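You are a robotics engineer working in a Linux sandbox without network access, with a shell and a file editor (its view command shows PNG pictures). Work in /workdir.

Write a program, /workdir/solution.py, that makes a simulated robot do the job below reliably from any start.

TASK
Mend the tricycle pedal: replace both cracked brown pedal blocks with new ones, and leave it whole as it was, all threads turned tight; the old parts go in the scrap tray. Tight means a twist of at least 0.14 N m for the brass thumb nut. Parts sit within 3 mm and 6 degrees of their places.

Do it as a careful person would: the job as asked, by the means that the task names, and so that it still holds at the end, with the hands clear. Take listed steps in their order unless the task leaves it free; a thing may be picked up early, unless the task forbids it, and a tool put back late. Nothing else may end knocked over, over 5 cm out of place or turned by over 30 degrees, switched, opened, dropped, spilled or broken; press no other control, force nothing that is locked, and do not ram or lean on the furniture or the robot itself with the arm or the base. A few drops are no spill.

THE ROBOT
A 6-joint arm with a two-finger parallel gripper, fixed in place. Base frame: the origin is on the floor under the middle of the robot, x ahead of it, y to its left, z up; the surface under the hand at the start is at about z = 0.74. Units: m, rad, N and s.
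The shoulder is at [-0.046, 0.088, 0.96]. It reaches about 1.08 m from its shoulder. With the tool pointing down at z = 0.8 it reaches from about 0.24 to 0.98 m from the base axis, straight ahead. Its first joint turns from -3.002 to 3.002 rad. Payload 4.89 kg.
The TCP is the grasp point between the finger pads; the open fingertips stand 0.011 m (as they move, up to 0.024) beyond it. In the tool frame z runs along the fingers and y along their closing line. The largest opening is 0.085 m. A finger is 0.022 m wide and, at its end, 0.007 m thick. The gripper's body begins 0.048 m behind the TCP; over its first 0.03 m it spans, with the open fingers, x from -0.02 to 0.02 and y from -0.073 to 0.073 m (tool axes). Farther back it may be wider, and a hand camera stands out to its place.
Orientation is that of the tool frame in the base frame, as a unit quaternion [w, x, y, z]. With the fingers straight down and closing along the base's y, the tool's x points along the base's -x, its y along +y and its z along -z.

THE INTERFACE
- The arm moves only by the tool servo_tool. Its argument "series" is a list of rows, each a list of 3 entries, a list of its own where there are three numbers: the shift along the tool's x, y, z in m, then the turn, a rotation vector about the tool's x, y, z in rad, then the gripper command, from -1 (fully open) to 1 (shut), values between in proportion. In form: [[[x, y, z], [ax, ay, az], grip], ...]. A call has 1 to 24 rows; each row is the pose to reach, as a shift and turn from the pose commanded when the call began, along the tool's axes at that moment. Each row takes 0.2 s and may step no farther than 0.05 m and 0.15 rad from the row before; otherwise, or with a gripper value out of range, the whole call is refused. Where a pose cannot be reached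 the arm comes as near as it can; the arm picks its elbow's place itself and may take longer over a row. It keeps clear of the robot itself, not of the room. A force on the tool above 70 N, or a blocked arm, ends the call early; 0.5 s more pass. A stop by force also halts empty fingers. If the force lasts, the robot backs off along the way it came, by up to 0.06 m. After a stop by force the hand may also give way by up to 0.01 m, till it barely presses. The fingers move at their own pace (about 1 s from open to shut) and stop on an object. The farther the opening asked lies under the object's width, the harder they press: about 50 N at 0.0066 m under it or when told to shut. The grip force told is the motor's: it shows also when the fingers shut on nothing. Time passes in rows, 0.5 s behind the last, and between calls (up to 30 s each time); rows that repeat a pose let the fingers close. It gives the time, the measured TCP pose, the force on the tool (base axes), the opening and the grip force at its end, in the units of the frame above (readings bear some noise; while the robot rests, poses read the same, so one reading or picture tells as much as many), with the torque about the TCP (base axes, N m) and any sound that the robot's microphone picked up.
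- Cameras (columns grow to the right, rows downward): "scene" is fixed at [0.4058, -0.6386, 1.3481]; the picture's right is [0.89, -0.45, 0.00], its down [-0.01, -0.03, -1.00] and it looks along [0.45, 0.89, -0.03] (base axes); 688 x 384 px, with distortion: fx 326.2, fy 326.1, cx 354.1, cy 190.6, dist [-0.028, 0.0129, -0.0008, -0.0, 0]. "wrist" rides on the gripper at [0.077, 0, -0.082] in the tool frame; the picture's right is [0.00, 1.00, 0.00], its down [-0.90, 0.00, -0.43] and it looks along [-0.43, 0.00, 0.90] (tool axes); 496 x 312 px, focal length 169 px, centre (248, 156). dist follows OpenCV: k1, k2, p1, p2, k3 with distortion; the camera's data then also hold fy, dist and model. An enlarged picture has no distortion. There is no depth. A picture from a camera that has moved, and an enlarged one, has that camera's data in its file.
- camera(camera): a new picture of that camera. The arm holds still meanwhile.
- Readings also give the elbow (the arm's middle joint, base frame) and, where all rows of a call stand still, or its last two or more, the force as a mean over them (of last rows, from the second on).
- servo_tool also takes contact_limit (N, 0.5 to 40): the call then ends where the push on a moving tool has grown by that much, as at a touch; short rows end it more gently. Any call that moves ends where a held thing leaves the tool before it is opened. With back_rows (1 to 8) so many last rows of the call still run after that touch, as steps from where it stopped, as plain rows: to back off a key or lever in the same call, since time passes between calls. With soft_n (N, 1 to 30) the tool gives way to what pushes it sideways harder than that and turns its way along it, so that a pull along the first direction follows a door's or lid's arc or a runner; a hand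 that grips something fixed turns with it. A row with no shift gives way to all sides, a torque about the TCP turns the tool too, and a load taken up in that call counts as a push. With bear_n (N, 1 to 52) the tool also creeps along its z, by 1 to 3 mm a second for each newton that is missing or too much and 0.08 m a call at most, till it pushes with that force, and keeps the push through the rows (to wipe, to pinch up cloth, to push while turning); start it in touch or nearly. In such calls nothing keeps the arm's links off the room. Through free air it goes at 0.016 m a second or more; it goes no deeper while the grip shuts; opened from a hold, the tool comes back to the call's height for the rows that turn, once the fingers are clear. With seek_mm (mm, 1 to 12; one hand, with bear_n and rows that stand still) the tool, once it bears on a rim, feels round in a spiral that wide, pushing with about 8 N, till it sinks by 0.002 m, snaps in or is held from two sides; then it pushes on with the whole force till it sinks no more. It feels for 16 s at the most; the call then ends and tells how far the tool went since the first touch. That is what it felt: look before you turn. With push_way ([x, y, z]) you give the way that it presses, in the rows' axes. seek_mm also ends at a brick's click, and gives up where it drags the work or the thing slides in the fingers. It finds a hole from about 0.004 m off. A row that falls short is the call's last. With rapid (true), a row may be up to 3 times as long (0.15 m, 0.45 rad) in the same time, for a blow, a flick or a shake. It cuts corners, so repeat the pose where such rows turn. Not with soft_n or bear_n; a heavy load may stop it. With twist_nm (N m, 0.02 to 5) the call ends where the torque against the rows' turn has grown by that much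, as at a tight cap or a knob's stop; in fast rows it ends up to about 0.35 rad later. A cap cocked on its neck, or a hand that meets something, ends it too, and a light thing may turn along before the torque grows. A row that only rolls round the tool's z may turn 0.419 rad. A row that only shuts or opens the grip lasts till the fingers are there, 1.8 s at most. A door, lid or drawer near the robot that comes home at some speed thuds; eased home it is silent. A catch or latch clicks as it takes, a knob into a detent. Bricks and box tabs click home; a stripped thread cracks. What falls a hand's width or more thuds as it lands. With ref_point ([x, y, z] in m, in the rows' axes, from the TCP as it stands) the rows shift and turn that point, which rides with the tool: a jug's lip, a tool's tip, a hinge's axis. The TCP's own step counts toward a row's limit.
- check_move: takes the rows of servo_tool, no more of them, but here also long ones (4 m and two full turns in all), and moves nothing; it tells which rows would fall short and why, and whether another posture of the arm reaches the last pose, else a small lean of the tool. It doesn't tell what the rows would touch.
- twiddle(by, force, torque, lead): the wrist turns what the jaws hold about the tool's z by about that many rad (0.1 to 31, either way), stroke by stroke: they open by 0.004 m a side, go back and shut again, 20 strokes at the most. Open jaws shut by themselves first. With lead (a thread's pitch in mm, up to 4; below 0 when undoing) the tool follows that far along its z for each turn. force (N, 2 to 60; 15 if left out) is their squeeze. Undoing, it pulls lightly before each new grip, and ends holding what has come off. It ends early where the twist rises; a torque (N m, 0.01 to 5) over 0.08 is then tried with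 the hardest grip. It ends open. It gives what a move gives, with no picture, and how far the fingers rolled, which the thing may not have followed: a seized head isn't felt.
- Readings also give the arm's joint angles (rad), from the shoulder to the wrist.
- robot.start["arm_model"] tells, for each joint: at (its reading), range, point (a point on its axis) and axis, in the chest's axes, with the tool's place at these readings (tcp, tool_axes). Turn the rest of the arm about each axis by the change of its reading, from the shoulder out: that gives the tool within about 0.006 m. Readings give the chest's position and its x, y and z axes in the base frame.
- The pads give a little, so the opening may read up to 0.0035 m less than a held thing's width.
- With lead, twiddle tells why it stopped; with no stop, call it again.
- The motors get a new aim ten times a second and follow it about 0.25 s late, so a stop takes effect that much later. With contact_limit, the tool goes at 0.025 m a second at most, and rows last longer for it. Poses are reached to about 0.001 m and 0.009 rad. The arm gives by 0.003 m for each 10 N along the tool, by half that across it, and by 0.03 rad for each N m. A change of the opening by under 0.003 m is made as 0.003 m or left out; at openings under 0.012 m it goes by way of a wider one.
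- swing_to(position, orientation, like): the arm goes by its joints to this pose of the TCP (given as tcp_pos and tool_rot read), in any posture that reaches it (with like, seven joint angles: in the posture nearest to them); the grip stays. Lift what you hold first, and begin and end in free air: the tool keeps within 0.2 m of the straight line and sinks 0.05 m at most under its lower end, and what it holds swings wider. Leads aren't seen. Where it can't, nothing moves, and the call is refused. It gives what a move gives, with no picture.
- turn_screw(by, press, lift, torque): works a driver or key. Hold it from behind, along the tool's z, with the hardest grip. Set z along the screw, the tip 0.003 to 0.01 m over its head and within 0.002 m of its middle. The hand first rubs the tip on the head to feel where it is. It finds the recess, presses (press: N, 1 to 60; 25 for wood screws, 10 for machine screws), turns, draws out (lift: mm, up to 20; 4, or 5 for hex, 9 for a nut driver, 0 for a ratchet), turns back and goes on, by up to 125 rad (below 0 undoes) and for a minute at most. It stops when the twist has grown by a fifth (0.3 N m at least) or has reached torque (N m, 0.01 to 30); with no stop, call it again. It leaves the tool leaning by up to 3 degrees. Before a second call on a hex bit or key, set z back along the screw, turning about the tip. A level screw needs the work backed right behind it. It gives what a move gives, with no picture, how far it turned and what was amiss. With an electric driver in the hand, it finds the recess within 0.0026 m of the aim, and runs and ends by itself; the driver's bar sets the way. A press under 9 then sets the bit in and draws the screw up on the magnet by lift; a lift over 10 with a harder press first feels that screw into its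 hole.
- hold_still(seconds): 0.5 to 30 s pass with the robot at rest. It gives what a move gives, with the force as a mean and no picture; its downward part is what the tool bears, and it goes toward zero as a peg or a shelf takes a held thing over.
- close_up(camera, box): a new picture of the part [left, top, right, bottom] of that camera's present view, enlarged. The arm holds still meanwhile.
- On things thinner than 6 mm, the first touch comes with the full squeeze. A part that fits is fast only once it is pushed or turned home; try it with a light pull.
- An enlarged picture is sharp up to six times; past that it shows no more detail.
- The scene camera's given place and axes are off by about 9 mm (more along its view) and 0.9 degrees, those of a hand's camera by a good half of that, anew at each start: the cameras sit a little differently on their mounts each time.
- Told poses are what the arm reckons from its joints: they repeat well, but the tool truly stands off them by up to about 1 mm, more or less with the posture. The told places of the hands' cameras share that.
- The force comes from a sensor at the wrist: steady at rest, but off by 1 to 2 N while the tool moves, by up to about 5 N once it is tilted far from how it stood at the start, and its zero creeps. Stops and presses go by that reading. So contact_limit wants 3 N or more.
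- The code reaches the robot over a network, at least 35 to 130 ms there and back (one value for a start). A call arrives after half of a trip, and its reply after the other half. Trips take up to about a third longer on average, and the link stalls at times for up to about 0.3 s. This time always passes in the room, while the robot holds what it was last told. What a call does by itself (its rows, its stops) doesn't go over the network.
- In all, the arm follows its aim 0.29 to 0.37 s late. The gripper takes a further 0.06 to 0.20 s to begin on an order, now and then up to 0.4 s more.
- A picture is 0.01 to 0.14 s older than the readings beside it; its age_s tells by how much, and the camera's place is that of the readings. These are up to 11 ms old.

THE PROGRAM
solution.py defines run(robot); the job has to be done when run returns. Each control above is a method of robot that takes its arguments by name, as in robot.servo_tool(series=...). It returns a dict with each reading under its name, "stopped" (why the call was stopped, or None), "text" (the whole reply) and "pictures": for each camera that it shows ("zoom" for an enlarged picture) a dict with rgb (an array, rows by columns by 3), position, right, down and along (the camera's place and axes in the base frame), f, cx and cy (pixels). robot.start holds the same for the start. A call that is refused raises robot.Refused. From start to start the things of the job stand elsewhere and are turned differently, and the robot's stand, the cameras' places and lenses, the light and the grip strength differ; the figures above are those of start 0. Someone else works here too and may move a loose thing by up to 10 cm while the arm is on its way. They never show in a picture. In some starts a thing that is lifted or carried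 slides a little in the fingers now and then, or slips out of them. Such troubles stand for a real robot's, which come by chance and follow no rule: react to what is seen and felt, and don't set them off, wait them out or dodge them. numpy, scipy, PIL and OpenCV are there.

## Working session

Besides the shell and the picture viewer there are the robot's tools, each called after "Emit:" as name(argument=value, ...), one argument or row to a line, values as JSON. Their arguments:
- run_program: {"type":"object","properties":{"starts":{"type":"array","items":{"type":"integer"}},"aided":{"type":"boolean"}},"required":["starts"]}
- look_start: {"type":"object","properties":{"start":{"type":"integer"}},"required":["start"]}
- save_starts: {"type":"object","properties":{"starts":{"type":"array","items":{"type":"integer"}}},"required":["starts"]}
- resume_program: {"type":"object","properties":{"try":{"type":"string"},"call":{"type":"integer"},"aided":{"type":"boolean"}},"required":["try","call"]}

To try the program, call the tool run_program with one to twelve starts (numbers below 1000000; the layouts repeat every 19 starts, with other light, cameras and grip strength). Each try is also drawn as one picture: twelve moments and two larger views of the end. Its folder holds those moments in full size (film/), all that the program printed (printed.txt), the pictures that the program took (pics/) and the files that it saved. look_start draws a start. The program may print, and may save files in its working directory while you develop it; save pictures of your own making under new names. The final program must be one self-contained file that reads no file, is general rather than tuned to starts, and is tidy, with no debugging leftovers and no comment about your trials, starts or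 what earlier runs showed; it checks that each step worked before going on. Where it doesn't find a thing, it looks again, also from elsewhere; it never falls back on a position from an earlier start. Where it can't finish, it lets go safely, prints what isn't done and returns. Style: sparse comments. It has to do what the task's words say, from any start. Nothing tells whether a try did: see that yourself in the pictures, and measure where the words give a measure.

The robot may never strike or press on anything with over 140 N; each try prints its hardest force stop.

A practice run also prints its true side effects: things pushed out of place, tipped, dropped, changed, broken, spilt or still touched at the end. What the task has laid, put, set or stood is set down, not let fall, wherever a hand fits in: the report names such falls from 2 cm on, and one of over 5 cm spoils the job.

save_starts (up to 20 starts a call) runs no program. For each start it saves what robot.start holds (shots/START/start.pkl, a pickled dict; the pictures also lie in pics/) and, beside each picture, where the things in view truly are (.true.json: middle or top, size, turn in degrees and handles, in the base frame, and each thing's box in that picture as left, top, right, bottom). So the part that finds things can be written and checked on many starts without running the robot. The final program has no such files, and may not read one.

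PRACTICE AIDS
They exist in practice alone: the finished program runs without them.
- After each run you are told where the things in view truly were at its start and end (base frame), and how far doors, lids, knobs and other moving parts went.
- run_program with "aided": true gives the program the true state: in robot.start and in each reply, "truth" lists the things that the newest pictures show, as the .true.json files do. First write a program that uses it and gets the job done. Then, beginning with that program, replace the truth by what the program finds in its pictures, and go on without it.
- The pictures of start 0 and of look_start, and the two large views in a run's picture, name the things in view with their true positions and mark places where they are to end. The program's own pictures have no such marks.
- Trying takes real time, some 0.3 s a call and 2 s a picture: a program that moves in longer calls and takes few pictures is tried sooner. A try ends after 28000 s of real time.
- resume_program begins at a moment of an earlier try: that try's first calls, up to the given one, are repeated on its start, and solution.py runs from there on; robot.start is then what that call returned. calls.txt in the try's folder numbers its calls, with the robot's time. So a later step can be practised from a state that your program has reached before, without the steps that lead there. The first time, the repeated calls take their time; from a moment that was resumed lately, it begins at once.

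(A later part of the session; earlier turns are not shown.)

```bash
cd /workdir; cat src/g_job.py
```

```text
# ---------------------------------------------------------------- the job

PLAY = 14 * MM  # how much wider than a part the fingers open to take it
LEANS = (0, 0.3, -0.3, 0.5, -0.5, 0.65, -0.65, 0.79, -0.79, 0.92, -0.92, 1.07, -1.07)
STROKE = 2.78  # the last joint rolls between this and its negative
TIGHT = 0.22  # N m


def upright(T):
    return T[2, 2] > 0.97


def from_above(kind, T, heading):
    return pose(apply(T, Z * kind.hold) + Z * TIP, facing(heading))


def lowest_finger(tool):
    return apply(tool, [(x * 11 * MM, 0, TIP) for x in (-1, 1)])[:, 2].min()


class Fitter:
    """The handling of single parts."""

    def __init__(self, robot):
        self.arm, self.bench = Arm(robot), Bench()
        self.pilot = Pilot(self.arm, self.bench)
        self.scout = Scout(self.pilot)

    # taking hold

    def grips(self, part):
        """Yields each free way to grip a loose part: the tool pose, its hover and the width across."""
        kind, T = part.kind, part.T
        relief = self.bench.relief(2 * MM, part)
        if abs(T[2, 2]) > 0.97:
            sides = [(bearing(T[:3, 0]) + turn, kind.width, kind.waist)
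                     for turn in np.arange(0, 6.2, kind.period or np.pi / 8)]
        else:
            sides = [(bearing(T[:3, 2]) + turn, kind.width, kind.waist) for turn in (0, np.pi)]
            if kind.shape is BLOCK_SHAPE:
                sides += [(bearing(T[:3, 2]) + turn, kind.height, kind.height / 2) for turn in (np.pi / 2, -np.pi / 2)]
        floor = apply(T, kind.shape.corners)[:, 2].min()
        now = bearing(-self.arm.T[:3, 0])
        for lean in LEANS:
            for heading, width, waist in sorted(sides, key=lambda side: abs(wrap(side[0] - now))):
                if upright(T) and lean == 0:
                    tool = from_above(kind, T, heading)
                else:
                    tool = backed_off(pose(apply(T, Z * waist), facing(heading, lean)), TIP - 8 * MM)
                    tool = shifted(tool, Z * max(floor + 1.5 * MM - lowest_finger(tool), 0))
                hover = self.pilot.hover(tool, relief, width + PLAY)
                if hover is not None:
                    yield tool, hover, width

    def close_on(self, part, T, tool, width):
        """Goes in from the hover and grips the part, which is at T."""
        arm = self.arm
        if not arm.feel(tool, 4 * MM, 5):
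            arm.settle(tool)
        elif arm.T[2, 3] > tool[2, 3] + 2.5 * MM:
            raise Setback("the fingers met something on the way in")
        self.pilot.held, self.pilot.grip = part, inv(arm.T) @ T
        self.pilot.grip[1, 3] = (inv(tool) @ T)[1, 3]
        part.T = None
        arm.squeeze(width)

    def pick(self, part, tool, hover, width):
        """Takes a loose part up; False if a last look shows that it has moved."""
        self.arm.spread(width + PLAY)
        self.pilot.travel(hover)
        before = part.T
        if not self.scout.refine(part):
            return False
        change = part.T @ inv(before)
        if apart(apply(change, tool[:3, 3]), tool[:3, 3]) > 5 * MM:
            return False
        self.arm.slide(change @ hover)
        self.close_on(part, part.T, change @ tool, width)
        self.arm.slide(shifted(self.arm.T, Z * 0.012))
        return True

    def fetch(self, part):
        """Ends with a loose part held upright from above, after setting it up and nearer where need be."""
        for _ in range(8):
            if part.T is None:
                self.scout.search(part)
            grip = next(self.grips(part), None)
            if grip and upright(part.T) and grip[0][2, 2] < -0.999:
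                if self.pick(part, *grip):
                    return
            else:
                self.restage(part)
        raise Setback(f"no good hold on the {part.kind.name}")

    def turnings(self, part):
        """Yields grips, each with an attitude nearer to upright that the part can then be given."""
        tilt = angle_between(part.T[:3, 2], Z)
        wanted = tilt if tilt < 2.2 else tilt - np.pi / 2
        options = []
        for grip in self.grips(part):
            tool = grip[0]
            for R in (rot(sign * wanted * tool[:3, 1]) for sign in (1, -1)):
                steepness = min(-tool[2, 2], -(R @ tool[:3, 2])[2])
                if abs(angle_between(R @ part.T[:3, 2], Z) - (tilt - wanted)) < 0.05 and steepness > 0.45:
                    options.append((steepness, grip, R @ part.T[:3, :3]))
        return [option[1:] for option in sorted(options, key=lambda option: -option[0])]

    def restage(self, part):
        """Moves a part to a free spot, turning it toward upright, or else so that it can be turned next."""
        for grip, R in self.turnings(part):
            if next(self.board_berths(part, inv(grip[0]) @ part.T, grip[2], R), None):
                if self.pick(part, *grip):
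                    self.park(part, R)
                return

        def can_go_on(T):
            trial = Part(part.kind)
            trial.T = T
            return upright(T) or len(self.turnings(trial)) > 0

        R = part.T[:3, :3]
        for grip in self.grips(part):
            berths = self.board_berths(part, inv(grip[0]) @ part.T, grip[2], R)
            if any(can_go_on(berth[0]) for berth in itertools.islice(berths, 30)):
                if self.pick(part, *grip):
                    self.park(part, R, can_go_on)
                return
        raise Stuck(f"the {part.kind.name} lies where the hand can't get at it")

    # setting down

    def parking(self, part):
        spots = self.bench.free_spots(0.04, self.bench.stand[:3, 3], part)
        return [spot for spot in spots if self.arm.reaches(pose(spot + Z * 0.19, facing(self.pilot.outward(spot))))]

    def berths(self, part, hold, width, R, spots, gap=24 * MM):
        """Yields ways to set a part down in attitude R, turned about the vertical: its pose, the tool's and the hover."""
        shape = part.kind.shape
        relief, roomy = self.bench.relief(4 * MM, part), self.bench.relief(gap, part)
        offset = bearing(self.arm.T[:3, 1]) - bearing(R @ hold[1, :3])
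        for spot, turn in itertools.product(spots, sorted(np.arange(-7, 9) * np.pi / 8, key=abs)):
            T = shape.resting(rot(Z * (offset + turn)) @ R, spot)
            tool = T @ inv(hold)
            short = spot[2] + MM - lowest_finger(tool)
            if short < 7 * MM and roomy.gaps(T[None], shape.points)[0] > -MM:
                tool = shifted(tool, Z * max(short, 0))
                hover = self.pilot.hover(tool, relief, width + PLAY)
                if hover is not None:
                    yield T, tool, hover

    def board_berths(self, part, hold, width, R):
        berths = self.berths(part, hold, width, R, self.parking(part)[:60])
        return (berth for berth in berths if self.bench.is_clear(part.kind.shape, berth[0]))

    def set_down(self, part, T, tool, hover):
        """Lowers the held part from over its place till it bears, and lets go."""
        arm = self.arm
        arm.follow(line(arm.T, shifted(tool, Z * (arm.T[2, 3] - tool[2, 3]))))
        if not arm.feel(shifted(tool, Z * 5 * MM), 4 * MM):
            arm.feel(shifted(tool, -Z * 7 * MM), 1 * MM)
        if arm.T[2, 3] > tool[2, 3] + 12 * MM:
            arm.slide(shifted(arm.T, Z * 0.02))
            return False
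        self.let_go(arm.width + PLAY - 2 * MM)
        part.T = T
        arm.slide(hover)
        return True

    def let_go(self, opening):
        self.arm.spread(opening)
        self.arm.rest()
        self.pilot.held = None

    def over(self, tool):
        return shifted(tool, Z * (self.pilot.CRUISE + self.pilot.CLEARANCE))

    def park(self, part, R=None, suits=lambda T: True):
        if R is None:
            R = rot(Z * bearing((self.arm.T @ self.pilot.grip)[:3, 0]))
        for _ in range(10):
            berths = self.board_berths(part, self.pilot.grip, self.arm.width, R)
            berth = next((b for b in berths if suits(b[0]) and self.pilot.plan(self.over(b[1]))), None)
            if berth is None:
                break
            spot = np.r_[apply(berth[0], part.kind.shape.middle)[:2], self.bench.level]
            self.pilot.travel(self.over(berth[1]))
            self.watch_load()
            self.scout.note_clutter(spot)
            if self.bench.is_clear(part.kind.shape, berth[0]):
                if self.set_down(part, *berth):
                    return
                self.bench.clutter = np.vstack([self.bench.clutter, spot])
        raise Stuck(f"no room to set the {part.kind.name} down")

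    def watch_load(self):
        self.scout.sight_load()

    def scrap(self, part):
        """Sets the held part down in the tray, in the attitude that it has."""
        bench, R = self.bench, (self.arm.T @ self.pilot.grip)[:3, :3]
        for _ in range(5):
            grid = [(x, y, TRAY_FLOOR) for x in np.linspace(-0.03, 0.03, 5) for y in np.linspace(-0.026, 0.026, 5)]
            others = [apply(T, shape.middle) for shape, T in bench.loose()]
            spots = sorted(apply(bench.tray, grid), key=lambda spot: 0.1 * apart(spot, bench.stand[:3, 3])
                           + 2 * abs(apply(inv(bench.tray), spot)[1]) / 3 - min([0.06] + [apart(spot, o) for o in others]))
            berth = next(self.berths(part, self.pilot.grip, self.arm.width, R, spots, 6 * MM), None)
            if berth is None:
                break
            self.pilot.travel(self.over(berth[1]))
            self.watch_load()
            before = bench.tray
            if not self.scout.see_tray([before]):
                self.scout.find_tray()
            elif apart(before[:3, 3], bench.tray[:3, 3]) < 4 * MM and self.set_down(part, *berth):
                return
        raise Setback("no room in the scrap tray")

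    # on the pedal

    def work_heading(self):
        """Along the pedal's length, so that the fingers close across it."""
        stand = self.bench.stand
        base = self.arm.posture(pose(stand[:3, 3] + Z * 0.15, facing(0)))[0][0]
        return base + wrap(bearing(stand[:3, 0]) - base, np.pi)

    def go_over_post(self, tool_at, height):
        """Hovers over a tool pose that depends on the pedal's, and makes sure that the pedal is still there."""
        for _ in range(3):
            tool = tool_at()
            self.pilot.travel(shifted(tool, Z * height))
            if self.scout.pedal_in_place():
                return tool
        tool = tool_at()
        self.pilot.travel(shifted(tool, Z * height))
        return tool

    def take_off(self, part):
        arm, kind, post = self.arm, part.kind, part.post
        arm.spread(kind.width + PLAY - 2 * MM)
        tool = self.go_over_post(lambda: from_above(kind, self.bench.seat(kind, post), self.work_heading()),
                                 PEDAL_TOP + 0.02 - kind.seat - kind.hold)
        seat = self.bench.seat(kind, post)
        self.close_on(part, seat, tool, kind.width)
        if kind is NUT:
            self.unscrew(tool)
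        foot = (arm.T @ self.pilot.grip)[2, 3]
        clear = shifted(arm.T, Z * (self.bench.level + kind.post + 4 * MM - foot))
        if arm.feel(clear, (1 if kind is CAP else 4) * MM, 20 if kind is CAP else 7):
            raise Setback(f"the {kind.name} won't come off")
        part.post = None

    def regrip(self, tool, roll):
        """Opens a little, rolls the wrist round and grips the nut again."""
        arm = self.arm
        arm.spread(NUT.width + 6 * MM)
        arm.twist(roll - arm.roll)
        arm.settle(arm.rolled(tool, roll))
        arm.squeeze(NUT.width)

    def unscrew(self, tool):
        arm, rise = self.arm, STROKE / np.pi * PITCH
        for stroke in range(14):
            self.regrip(shifted(tool, Z * min(stroke, 7) * rise), STROKE)
            arm.twist(-2 * STROKE, -1.2 * rise)
            start, pull = arm.T, arm.force[2]
            arm.servo([np.r_[-Z * 2 * MM, 0, 0, 0]])
            if arm.force[2] > pull - 2.5 and arm.T[2, 3] > start[2, 3] + MM:
                return
            arm.servo([np.r_[Z * 2 * MM, 0, 0, 0]])
        raise Setback("the thumb nut won't come off")

    def lower_onto(self, kind, post, aim, depth):
        """Lowers the held part over its post till its foot is `depth` over its seat, feeling round for the hole."""
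        arm = self.arm
        arm.feel(shifted(aim, Z * (kind.post - kind.seat + 3 * MM)), 4 * MM)
        rings = [np.zeros((1, 2)), circle(0.7, 6), circle(1.4, 10), circle(2.1, 14)]
        for offset in np.vstack(rings) * MM:
            goal = shifted(aim, (*offset, 0))
            arm.settle(shifted(goal, Z * (arm.T[2, 3] - goal[2, 3])))
            arm.feel(shifted(goal, Z * (depth - 3 * MM)), (2 if kind is NEW else 1) * MM)
            if arm.T[2, 3] < goal[2, 3] + depth:
                return
            arm.slide(shifted(arm.T, Z * 2.5 * MM))
        raise Setback(f"the {kind.name} won't go on")

    def put_on(self, part, post):
        arm, kind = self.arm, part.kind

        def aim():
            seat, heading = self.bench.seat(kind, post), self.work_heading()
            tools = [T @ inv(self.pilot.grip) for T in turned(seat, np.arange(0, 6.28, kind.period or np.pi / 36))]
            return min(tools, key=lambda tool: abs(wrap(bearing(-tool[:3, 0]) - heading)))

        tool = self.go_over_post(aim, PEDAL_TOP + 0.018 - kind.seat)
        self.watch_load()
        self.lower_onto(kind, post, tool, {NUT: 8 * MM, CAP: 6 * MM}.get(kind, 1.5 * MM))
        if kind is NUT:
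            self.screw_on()
        if kind is CAP:
            arm.feel(shifted(tool, -Z * 8 * MM), 0.7 * MM, 14)
            arm.slide(shifted(arm.T, Z * 3 * MM))
        self.let_go(kind.width + (6 * MM if kind is NUT else PLAY - 4 * MM))
        part.post = post
        arm.slide(shifted(arm.T, Z * (self.bench.level + PEDAL_TOP + 0.018 + TIP - arm.T[2, 3])))

    def twist_felt(self):
        readings = []
        for _ in range(5):
            self.arm.rest()
            readings.append(self.arm.torque[2])
        return float(np.median(readings))

    def screw_on(self):
        arm, sink = self.arm, STROKE / np.pi * PITCH
        tool = arm.T
        for stroke in range(14):
            if stroke:
                self.regrip(shifted(tool, -Z * min(stroke * sink, 5 * MM)), -STROKE)
            start = arm.roll
            arm.twist(STROKE - start, sink * (STROKE - start) / (2 * STROKE), twist_nm=0.08)
            if arm.stopped and self.tighten():
                return
        raise Setback("the thumb nut won't go tight")

    def tighten(self):
        """Turns on in small steps with the hardest grip; True once the twist is well over the least asked."""
        arm = self.arm
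        tool = arm.T
        arm.spread(NUT.width + 6 * MM)
        arm.twist(-1.0 - arm.roll)
        arm.settle(arm.rolled(tool, -1.0))
        idle = self.twist_felt()
        arm.squeeze(NUT.width, 10 * MM)
        for _ in range(20):
            twist = self.twist_felt() - idle
            if twist > TIGHT:
                return True
            arm.twist(float(np.clip(TIGHT + 0.03 - twist, 0.04, 0.15)))
        return False

    # whole steps

    def recover(self, setback):
        """Frees the hand after a setback."""
        arm, part = self.arm, self.pilot.held
        if part is not None and isinstance(setback, Slipped):
            part.last_seen, self.pilot.held = arm.T[:3, 3], None
        elif part is not None and part.post is None:
            self.park(part)
        self.let_go(max(arm.width, 0.024) + 8 * MM)
        arm.slide(backed_off(arm.T, 0.03))

    def persist(self, step, *arguments):
        for _ in range(8):
            try:
                return step(*arguments)
            except Setback as setback:
                print(f"trying again: {setback}")
                self.recover(setback)
        raise Stuck("too many setbacks")

    def get_bearings(self):
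        self.scout.find_pedal()
        self.scout.calibrate()
        self.scout.survey()
        for part in self.bench.parts:
            if part.kind is NEW and part.T is None:
                self.scout.search(part)

    def lay_aside(self, part):
        if part.post is not None:
            self.take_off(part)
            self.park(part)
        elif part.T is None:
            self.scout.search(part)

    def discard(self, part):
        if part.post is not None:
            self.take_off(part)
            return self.scrap(part)
        for _ in range(4):
            if part.T is None:
                self.scout.search(part)
            if self.bench.in_tray(apply(part.T, part.kind.shape.middle), 8 * MM):
                return
            grip = next(self.grips(part), None)
            if grip and self.pick(part, *grip):
                return self.scrap(part)
        raise Setback("no good hold on the old block")

    def refit(self, part, post):
        self.fetch(part)
        self.put_on(part, post)


def run(robot):
    fitter = Fitter(robot)
    cap, bush, plate = Part(CAP, 0.0), Part(BUSH, 0.0), Part(PLATE, 0.0)
    nuts, old = [Part(NUT, post) for post in POSTS], [Part(OLD, post) for post in POSTS]
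    new = [Part(NEW) for _ in POSTS]
    fitter.bench.parts = [*old, *new, plate, *nuts, bush, cap]
    steps = [("find the pedal, the tray and the new blocks", fitter.get_bearings)]
    steps += [(f"take the {part.kind.name} off", fitter.lay_aside, part) for part in (cap, bush, *nuts, plate)]
    steps += [("put an old block in the scrap tray", fitter.discard, part) for part in old]
    steps += [(f"fit the {part.kind.name}", fitter.refit, part, post)
              for part, post in [*zip(new, POSTS), (plate, 0.0), *zip(nuts, POSTS), (bush, 0.0), (cap, 0.0)]]
    try:
        while steps:
            fitter.persist(*steps[0][1:])
            steps.pop(0)
        print("The pedal is mended.")
    except Stuck as trouble:
        print(f"Stopped: {trouble}. Not done: {'; '.join(step[0] for step in steps)}.")
```

View /workdir/start0/pics/000_wrist.png

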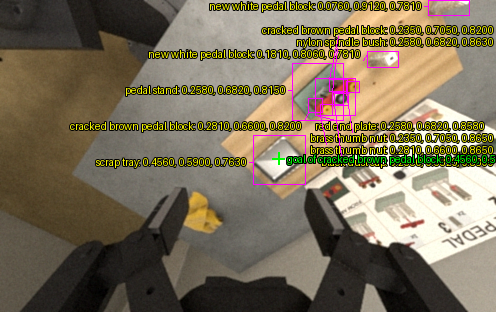

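```bash
cd /workdir; ls runs | tail -20; ls shots | head -40; ls runs/018*; cat runs/018*/trace.txt | cut -c1-200 | head -80; nproc
```

```text
004_start4
005_start4
006_start4
007_start4
008_start4
009_start4
010_start4
011_start4
012_start4
013_start4
014_start10
014_start14
014_start3
014_start7
015_start4
016_start1
017_start1
017_start6
018_start1
018_start4
0
1
10
11
12
13
14
15
16
17
18
2
3
4
5
6
7
8
9
runs/018_start1:
calls.txt
film
film.png
log.pkl
pics
printed.txt
solution.py
trace.txt

runs/018_start4:
calls.txt
film
film.png
log.pkl
pics
printed.txt
solution.py
trace.txt
[   7   12.8] pedal [ 0.4496 -0.6131  0.749 ] yaw 0.16 true [0.45, -0.615, 0.815] 180.0 wood [0.1986 0.3514]
[  32   61.2] calib [ 0.4499 -0.6148  0.7501] yaw -0.01 true [0.45, -0.615, 0.815] 180.0 mount [-0.8 -0.6  8.3] [0.09 0.05 0.1 ]
[  45   81.9] board [ 0.4504 -0.6803  0.7501] [0.3009 0.1514] tray [ 0.2379 -0.7018  0.7501] 90.1
[  49   87.2] identify new block [ 0.672 -0.532  0.761] False None 0.0
[  54   97.2] identify new block [ 0.596 -0.654  0.761] True at [ 0.5778 -0.6375  0.7821] tilt 0.0 err [-0.2  0.5  1.1] true tilt 0 0.89
[  61  110.7] identify new block [ 0.67  -0.533  0.761] True at [ 0.6249 -0.5307  0.7821] tilt 0.0 err [-0.1  0.3  1.1] true tilt 0 0.81
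[  61  110.7] == lay_aside dust cap
[  72  129.9]   . servo_tool stopped: None heard: pop [ 0.45   -0.6146  0.9122] [ 0.6 -0.4 -0.3] 0.0219
[  75  132.8] load dust cap shift [ 0.5 -0.  -0.1] turn -2.7 sup 0.89 | assumed at [ 0.451  -0.7094  0.8289] tilt 0.0 err [-0.   0.6  1.9] true tilt 0
[  83  144.7] == lay_aside spindle bush
[  96  161.4] load spindle bush shift [ 3.3 -0.  -4.3] turn 1.6 sup 0.65 | assumed at [ 0.3456 -0.6189  0.8283] tilt 0.0 err [-0.4  0.1  1.3] true tilt 0
[  97  161.4] clutter 88 [ 0.3153 -0.6541  0.7501]
[ 104  173.3] == lay_aside thumb nut
[ 186  296.1] load thumb nut shift [ 1.8  0.  -1.6] turn 1.0 sup 0.74 | assumed at [ 0.3762 -0.6943  0.8301] tilt 0.0 err [0.2 0.7 1.1] true tilt 0
[ 194  308.3] == lay_aside thumb nut
[ 274  436.2] load thumb nut shift [ 0.4 -0.  -0.4] turn 0.0 sup 0.65 | assumed at [ 0.5267 -0.6932  0.8297] tilt 0.1 err [ 0.7 -0.2  1.7] true tilt 0
[ 275  436.2] clutter 97 [ 0.5685 -0.6981  0.7501]
[ 282  447.5] == lay_aside end plate
[ 296  471.1] load end plate shift [-0.6 -0.   0.5] turn -0.1 sup 0.74 | assumed at [ 0.3151 -0.5742  0.827 ] tilt 0.1 err [ 0.1 -0.2  1. ] true tilt 0
[ 304  482.9] == discard old block
[ 319  505.1] load old block shift [-1.3 -0.   1.4] turn 0.3 sup 0.67 | assumed at [ 0.2371 -0.6714  0.8546] tilt 0.0 err [0.1 0.6 0.6] true tilt 0
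[ 327  513.6] load old block shift [-0.4  0.  -0.1] turn -1.0 sup 0.67 | assumed at [ 0.2371 -0.6749  0.8562] tilt 0.3 err [0.1 0.1 1.2] true tilt 0
[ 335  525.6] == discard old block
[ 350  550.4] load old block shift [-3.2 -0.   3. ] turn 1.4 sup 0.75 | assumed at [ 0.2362 -0.7316  0.856 ] tilt 0.1 err [-0.8  0.4  1. ] true tilt 0
[ 357  557.8] load old block shift [-2.7  0.   2.4] turn 0.9 sup 0.72 | assumed at [ 0.2367 -0.7325  0.8554] tilt 0.1 err [-0.3 -0.5  1.4] true tilt 0
[ 364  565.2] load old block shift [-1.8  0.   1.6] turn 0.3 sup 0.7 | assumed at [ 0.2368 -0.7327  0.8564] tilt 0.1 err [-0.2  0.3  1.4] true tilt 0
[ 371  572.6] load old block shift [-3.3 -0.   3.2] turn 1.4 sup 0.73 | assumed at [ 0.2372 -0.7318  0.8568] tilt 0.1 err [-0.8  0.2  0.8] true tilt 0
[ 378  580.1] load old block shift [-3.3  0.   3.5] turn 1.5 sup 0.72 | assumed at [ 0.2366 -0.7322  0.8559] tilt 0.1 err [-0.4 -0.2  1.9] true tilt 0
trying again: no room in the scrap tray
[ 385  589.8] load old block shift [-2.6 -0.   2.8] turn 1.2 sup 0.74 | assumed at [ 0.5573 -0.5744  0.851 ] tilt 0.0 err [-0.7 -0.4  2. ] true tilt 0
[ 395  604.2] == discard old block
[ 398  606.5] refine old block True at [ 0.5566 -0.5737  0.7821] tilt 0.0 err [-0.4  0.3  1.1] true tilt 0 0.76
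[ 409  621.9] load old block shift [-2.6  0.   3. ] turn 1.3 sup 0.69 | assumed at [ 0.2367 -0.732   0.8566] tilt 0.0 err [-0.3 -0.   0.6] true tilt 0
[ 416  629.3] load old block shift [-2.5 -0.   3.5] turn 1.3 sup 0.72 | assumed at [ 0.2375 -0.7321  0.8564] tilt 0.0 err [ 0.5 -0.1  1.4] true tilt 0
[ 423  636.8] load old block shift [-1.9  0.   2.7] turn 0.9 sup 0.73 | assumed at [ 0.2363 -0.7324  0.8561] tilt 0.0 err [0.3 0.6 1.1] true tilt 0
[ 430  644.2] load old block shift [-2.   0.   2.9] turn 1.0 sup 0.74 | assumed at [ 0.2365 -0.7322  0.8567] tilt 0.0 err [ 0.5 -0.2  1.7] true tilt 0
[ 437  651.7] load old block shift [-2.4  0.   3.3] turn 1.1 sup 0.74 | assumed at [ 0.2369 -0.732   0.8562] tilt 0.0 err [-0.1 -0.   1.2] true tilt 0
trying again: no room in the scrap tray
[ 444  661.5] load old block shift [-1.9 -0.   2.7] turn 1.1 sup 0.77 | assumed at [ 0.5569 -0.5734  0.8508] tilt 0.1 err [-0.1  0.6  0.8] true tilt 0
[ 455  676.7] == discard old block
[ 458  678.7] refine old block True at [ 0.5559 -0.5737  0.7821] tilt 0.0 err [-0.1  0.3  1.1] true tilt 0 0.78
[ 469  694.1] load old block shift [-2.1 -0.   2.9] turn 0.9 sup 0.72 | assumed at [ 0.2374 -0.7327  0.8556] tilt 0.0 err [-0.6  0.3  1.6] true tilt 0
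[ 476  701.6] load old block shift [-1.7 -0.   2.9] turn 0.7 sup 0.73 | assumed at [ 0.2376 -0.7328  0.8562] tilt 0.0 err [-0.4  0.2  2.2] true tilt 0
[ 483  708.9] load old block shift [-1.9 -0.   2.6] turn 0.8 sup 0.74 | assumed at [ 0.2375 -0.7323  0.8561] tilt 0.2 err [-0.5  0.7  2.1] true tilt 0
[ 490  716.4] load old block shift [-2.4 -0.   3. ] turn 0.9 sup 0.73 | assumed at [ 0.2368 -0.733   0.8559] tilt 0.1 err [-0.2  0.   1.9] true tilt 0
[ 497  723.8] load old block shift [-2.1 -0.   3.2] turn 0.8 sup 0.71 | assumed at [ 0.237  -0.7333  0.8571] tilt 0.4 err [0.  0.7 2.1] true tilt 0
trying again: no room in the scrap tray
[ 504  733.5] load old block shift [-2.8 -0.   4.2] turn 1.4 sup 0.73 | assumed at [ 0.5564 -0.5731  0.8517] tilt 0.3 err [-0.6  0.9  1.7] true tilt 0
[ 515  748.5] == discard old block
[ 518  750.5] refine old block True at [ 0.5558 -0.5743  0.7821] tilt 0.0 err [-0.2 -0.3  1.1] true tilt 0 0.78
[ 529  766.1] load old block shift [-2.5 -0.   3.8] turn 1.7 sup 0.74 | assumed at [ 0.2362 -0.7319  0.8564] tilt 0.8 err [0.2 0.1 2.4] true tilt 0
[ 536  773.6] load old block shift [-2.2  0.   2.3] turn 1.1 sup 0.74 | assumed at [ 0.2371 -0.7323  0.8564] tilt 0.3 err [0.1 0.7 1.4] true tilt 0
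[ 543  781.0] load old block shift [-1.7 -0.   2.1] turn 1.1 sup 0.74 | assumed at [ 0.2373 -0.7324  0.8567] tilt 0.5 err [0.3 0.6 1.7] true tilt 0
[ 550  788.5] load old block shift [-2.9  0.   3.2] turn 2.1 sup 0.6 | assumed at [ 0.2371 -0.7325  0.8559] tilt 0.6 err [0.1 0.5 0.9] true tilt 0
[ 557  796.0] load old block shift [-2.  -0.   2.6] turn 1.3 sup 0.73 | assumed at [ 0.2372 -0.7329  0.8563] tilt 0.6 err [0.2 0.1 1.3] true tilt 0
trying again: no room in the scrap tray
[ 564  805.7] load old block shift [-1.7 -0.   2.5] turn 1.3 sup 0.76 | assumed at [ 0.5561 -0.5724  0.8515] tilt 0.1 err [0.1 0.6 1.5] true tilt 0
[ 575  821.5] == discard old block
[ 578  823.5] refine old block True at [ 0.5561 -0.5732  0.7821] tilt 0.0 err [0.1 0.8 1.1] true tilt 0 0.78
[ 589  839.2] load old block shift [-2.1  0.   2.6] turn 1.2 sup 0.65 | assumed at [ 0.2375 -0.7335  0.8561] tilt 0.0 err [0.5 0.5 1.1] true tilt 0
[ 596  846.6] load old block shift [-2.6 -0.   2.7] turn 1.3 sup 0.73 | assumed at [ 0.237  -0.7334  0.8566] tilt 0.0 err [0.  0.6 0.6] true tilt 0
[ 603  854.1] load old block shift [-2.4 -0.   2.6] turn 1.3 sup 0.74 | assumed at [ 0.2367 -0.7327  0.8564] tilt 0.0 err [-0.3  0.3  0.4] true tilt 0
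[ 610  861.8] load old block shift [-2.1  0.   2.6] turn 1.2 sup 0.75 | assumed at [ 0.238  -0.7328  0.8558] tilt 0.0 err [0.  0.2 0.8] true tilt 0
[ 617  869.3] load old block shift [-2.5 -0.   2.9] turn 1.4 sup 0.65 | assumed at [ 0.2378 -0.7329  0.8566] tilt 0.0 err [-0.2  0.1  0.6] true tilt 0
trying again: no room in the scrap tray
[ 624  879.1] load old block shift [-2.5  0.   2.8] turn 1.3 sup 0.79 | assumed at [ 0.5563 -0.5735  0.8518] tilt 0.1 err [-0.7  0.5  0.8] true tilt 0
[ 635  894.4] == discard old block
[ 638  896.4] refine old block True at [ 0.556  -0.5742  0.7821] tilt 0.0 err [ 0.  -0.2  1.1] true tilt 0 0.78
[ 649  911.9] load old block shift [-3.1  0.   1.2] turn 0.4 sup 0.72 | assumed at [ 0.2371 -0.7331  0.8557] tilt 0.5 err [-0.9 -0.1 -0.3] true tilt 0
[ 656  919.4] load old block shift [-3.3  0.   2.1] turn 0.9 sup 0.69 | assumed at [ 0.2373 -0.7339  0.8564] tilt 0.5 err [-0.7  0.1 -0.6] true tilt 0
[ 663  926.9] load old block shift [-3.7  0.   2.2] turn 1.0 sup 0.68 | assumed at [ 0.2367 -0.7336  0.8566] tilt 0.5 err [-1.3  0.4 -0.4] true tilt 0
[ 670  934.5] load old block shift [-3.3 -0.   1.9] turn 0.9 sup 0.71 | assumed at [ 0.2375 -0.7331  0.8568] tilt 0.5 err [-0.5 -0.1 -0.2] true tilt 0
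[ 677  942.1] load old block shift [-3.5 -0.   1.9] turn 0.8 sup 0.69 | assumed at [ 0.2376 -0.7334  0.8564] tilt 0.5 err [-0.4  0.6 -0.6] true tilt 0
trying again: no room in the scrap tray
[ 684  951.9] load old block shift [-2.7 -0.   2. ] turn 0.8 sup 0.75 | assumed at [ 0.5567 -0.5742  0.8524] tilt 0.4 err [-0.3  0.8  0.4] true tilt 1
[ 695  966.8] == discard old block
[ 698  968.8] refine old block True at [ 0.5561 -0.5738  0.7821] tilt 0.0 err [-0.9  0.2  1.1] true tilt 0 0.77
[ 709  984.2] load old block shift [-2.2 -0.   2.6] turn 0.6 sup 0.74 | assumed at [ 0.2369 -0.734   0.8568] tilt 0.3 err [-0.1  1.   0.8] true tilt 0
[ 716  991.8] load old block shift [-2.4 -0.   2.3] turn 0.5 sup 0.72 | assumed at [ 0.2367 -0.7328  0.8566] tilt 0.3 err [-0.3  0.2  1.6] true tilt 0
[ 723  999.3] load old block shift [-2.5 -0.   3. ] turn 1.0 sup 0.75 | assumed at [ 0.2376 -0.7338  0.8565] tilt 0.3 err [-0.4  0.2  1.5] true tilt 0
2
```

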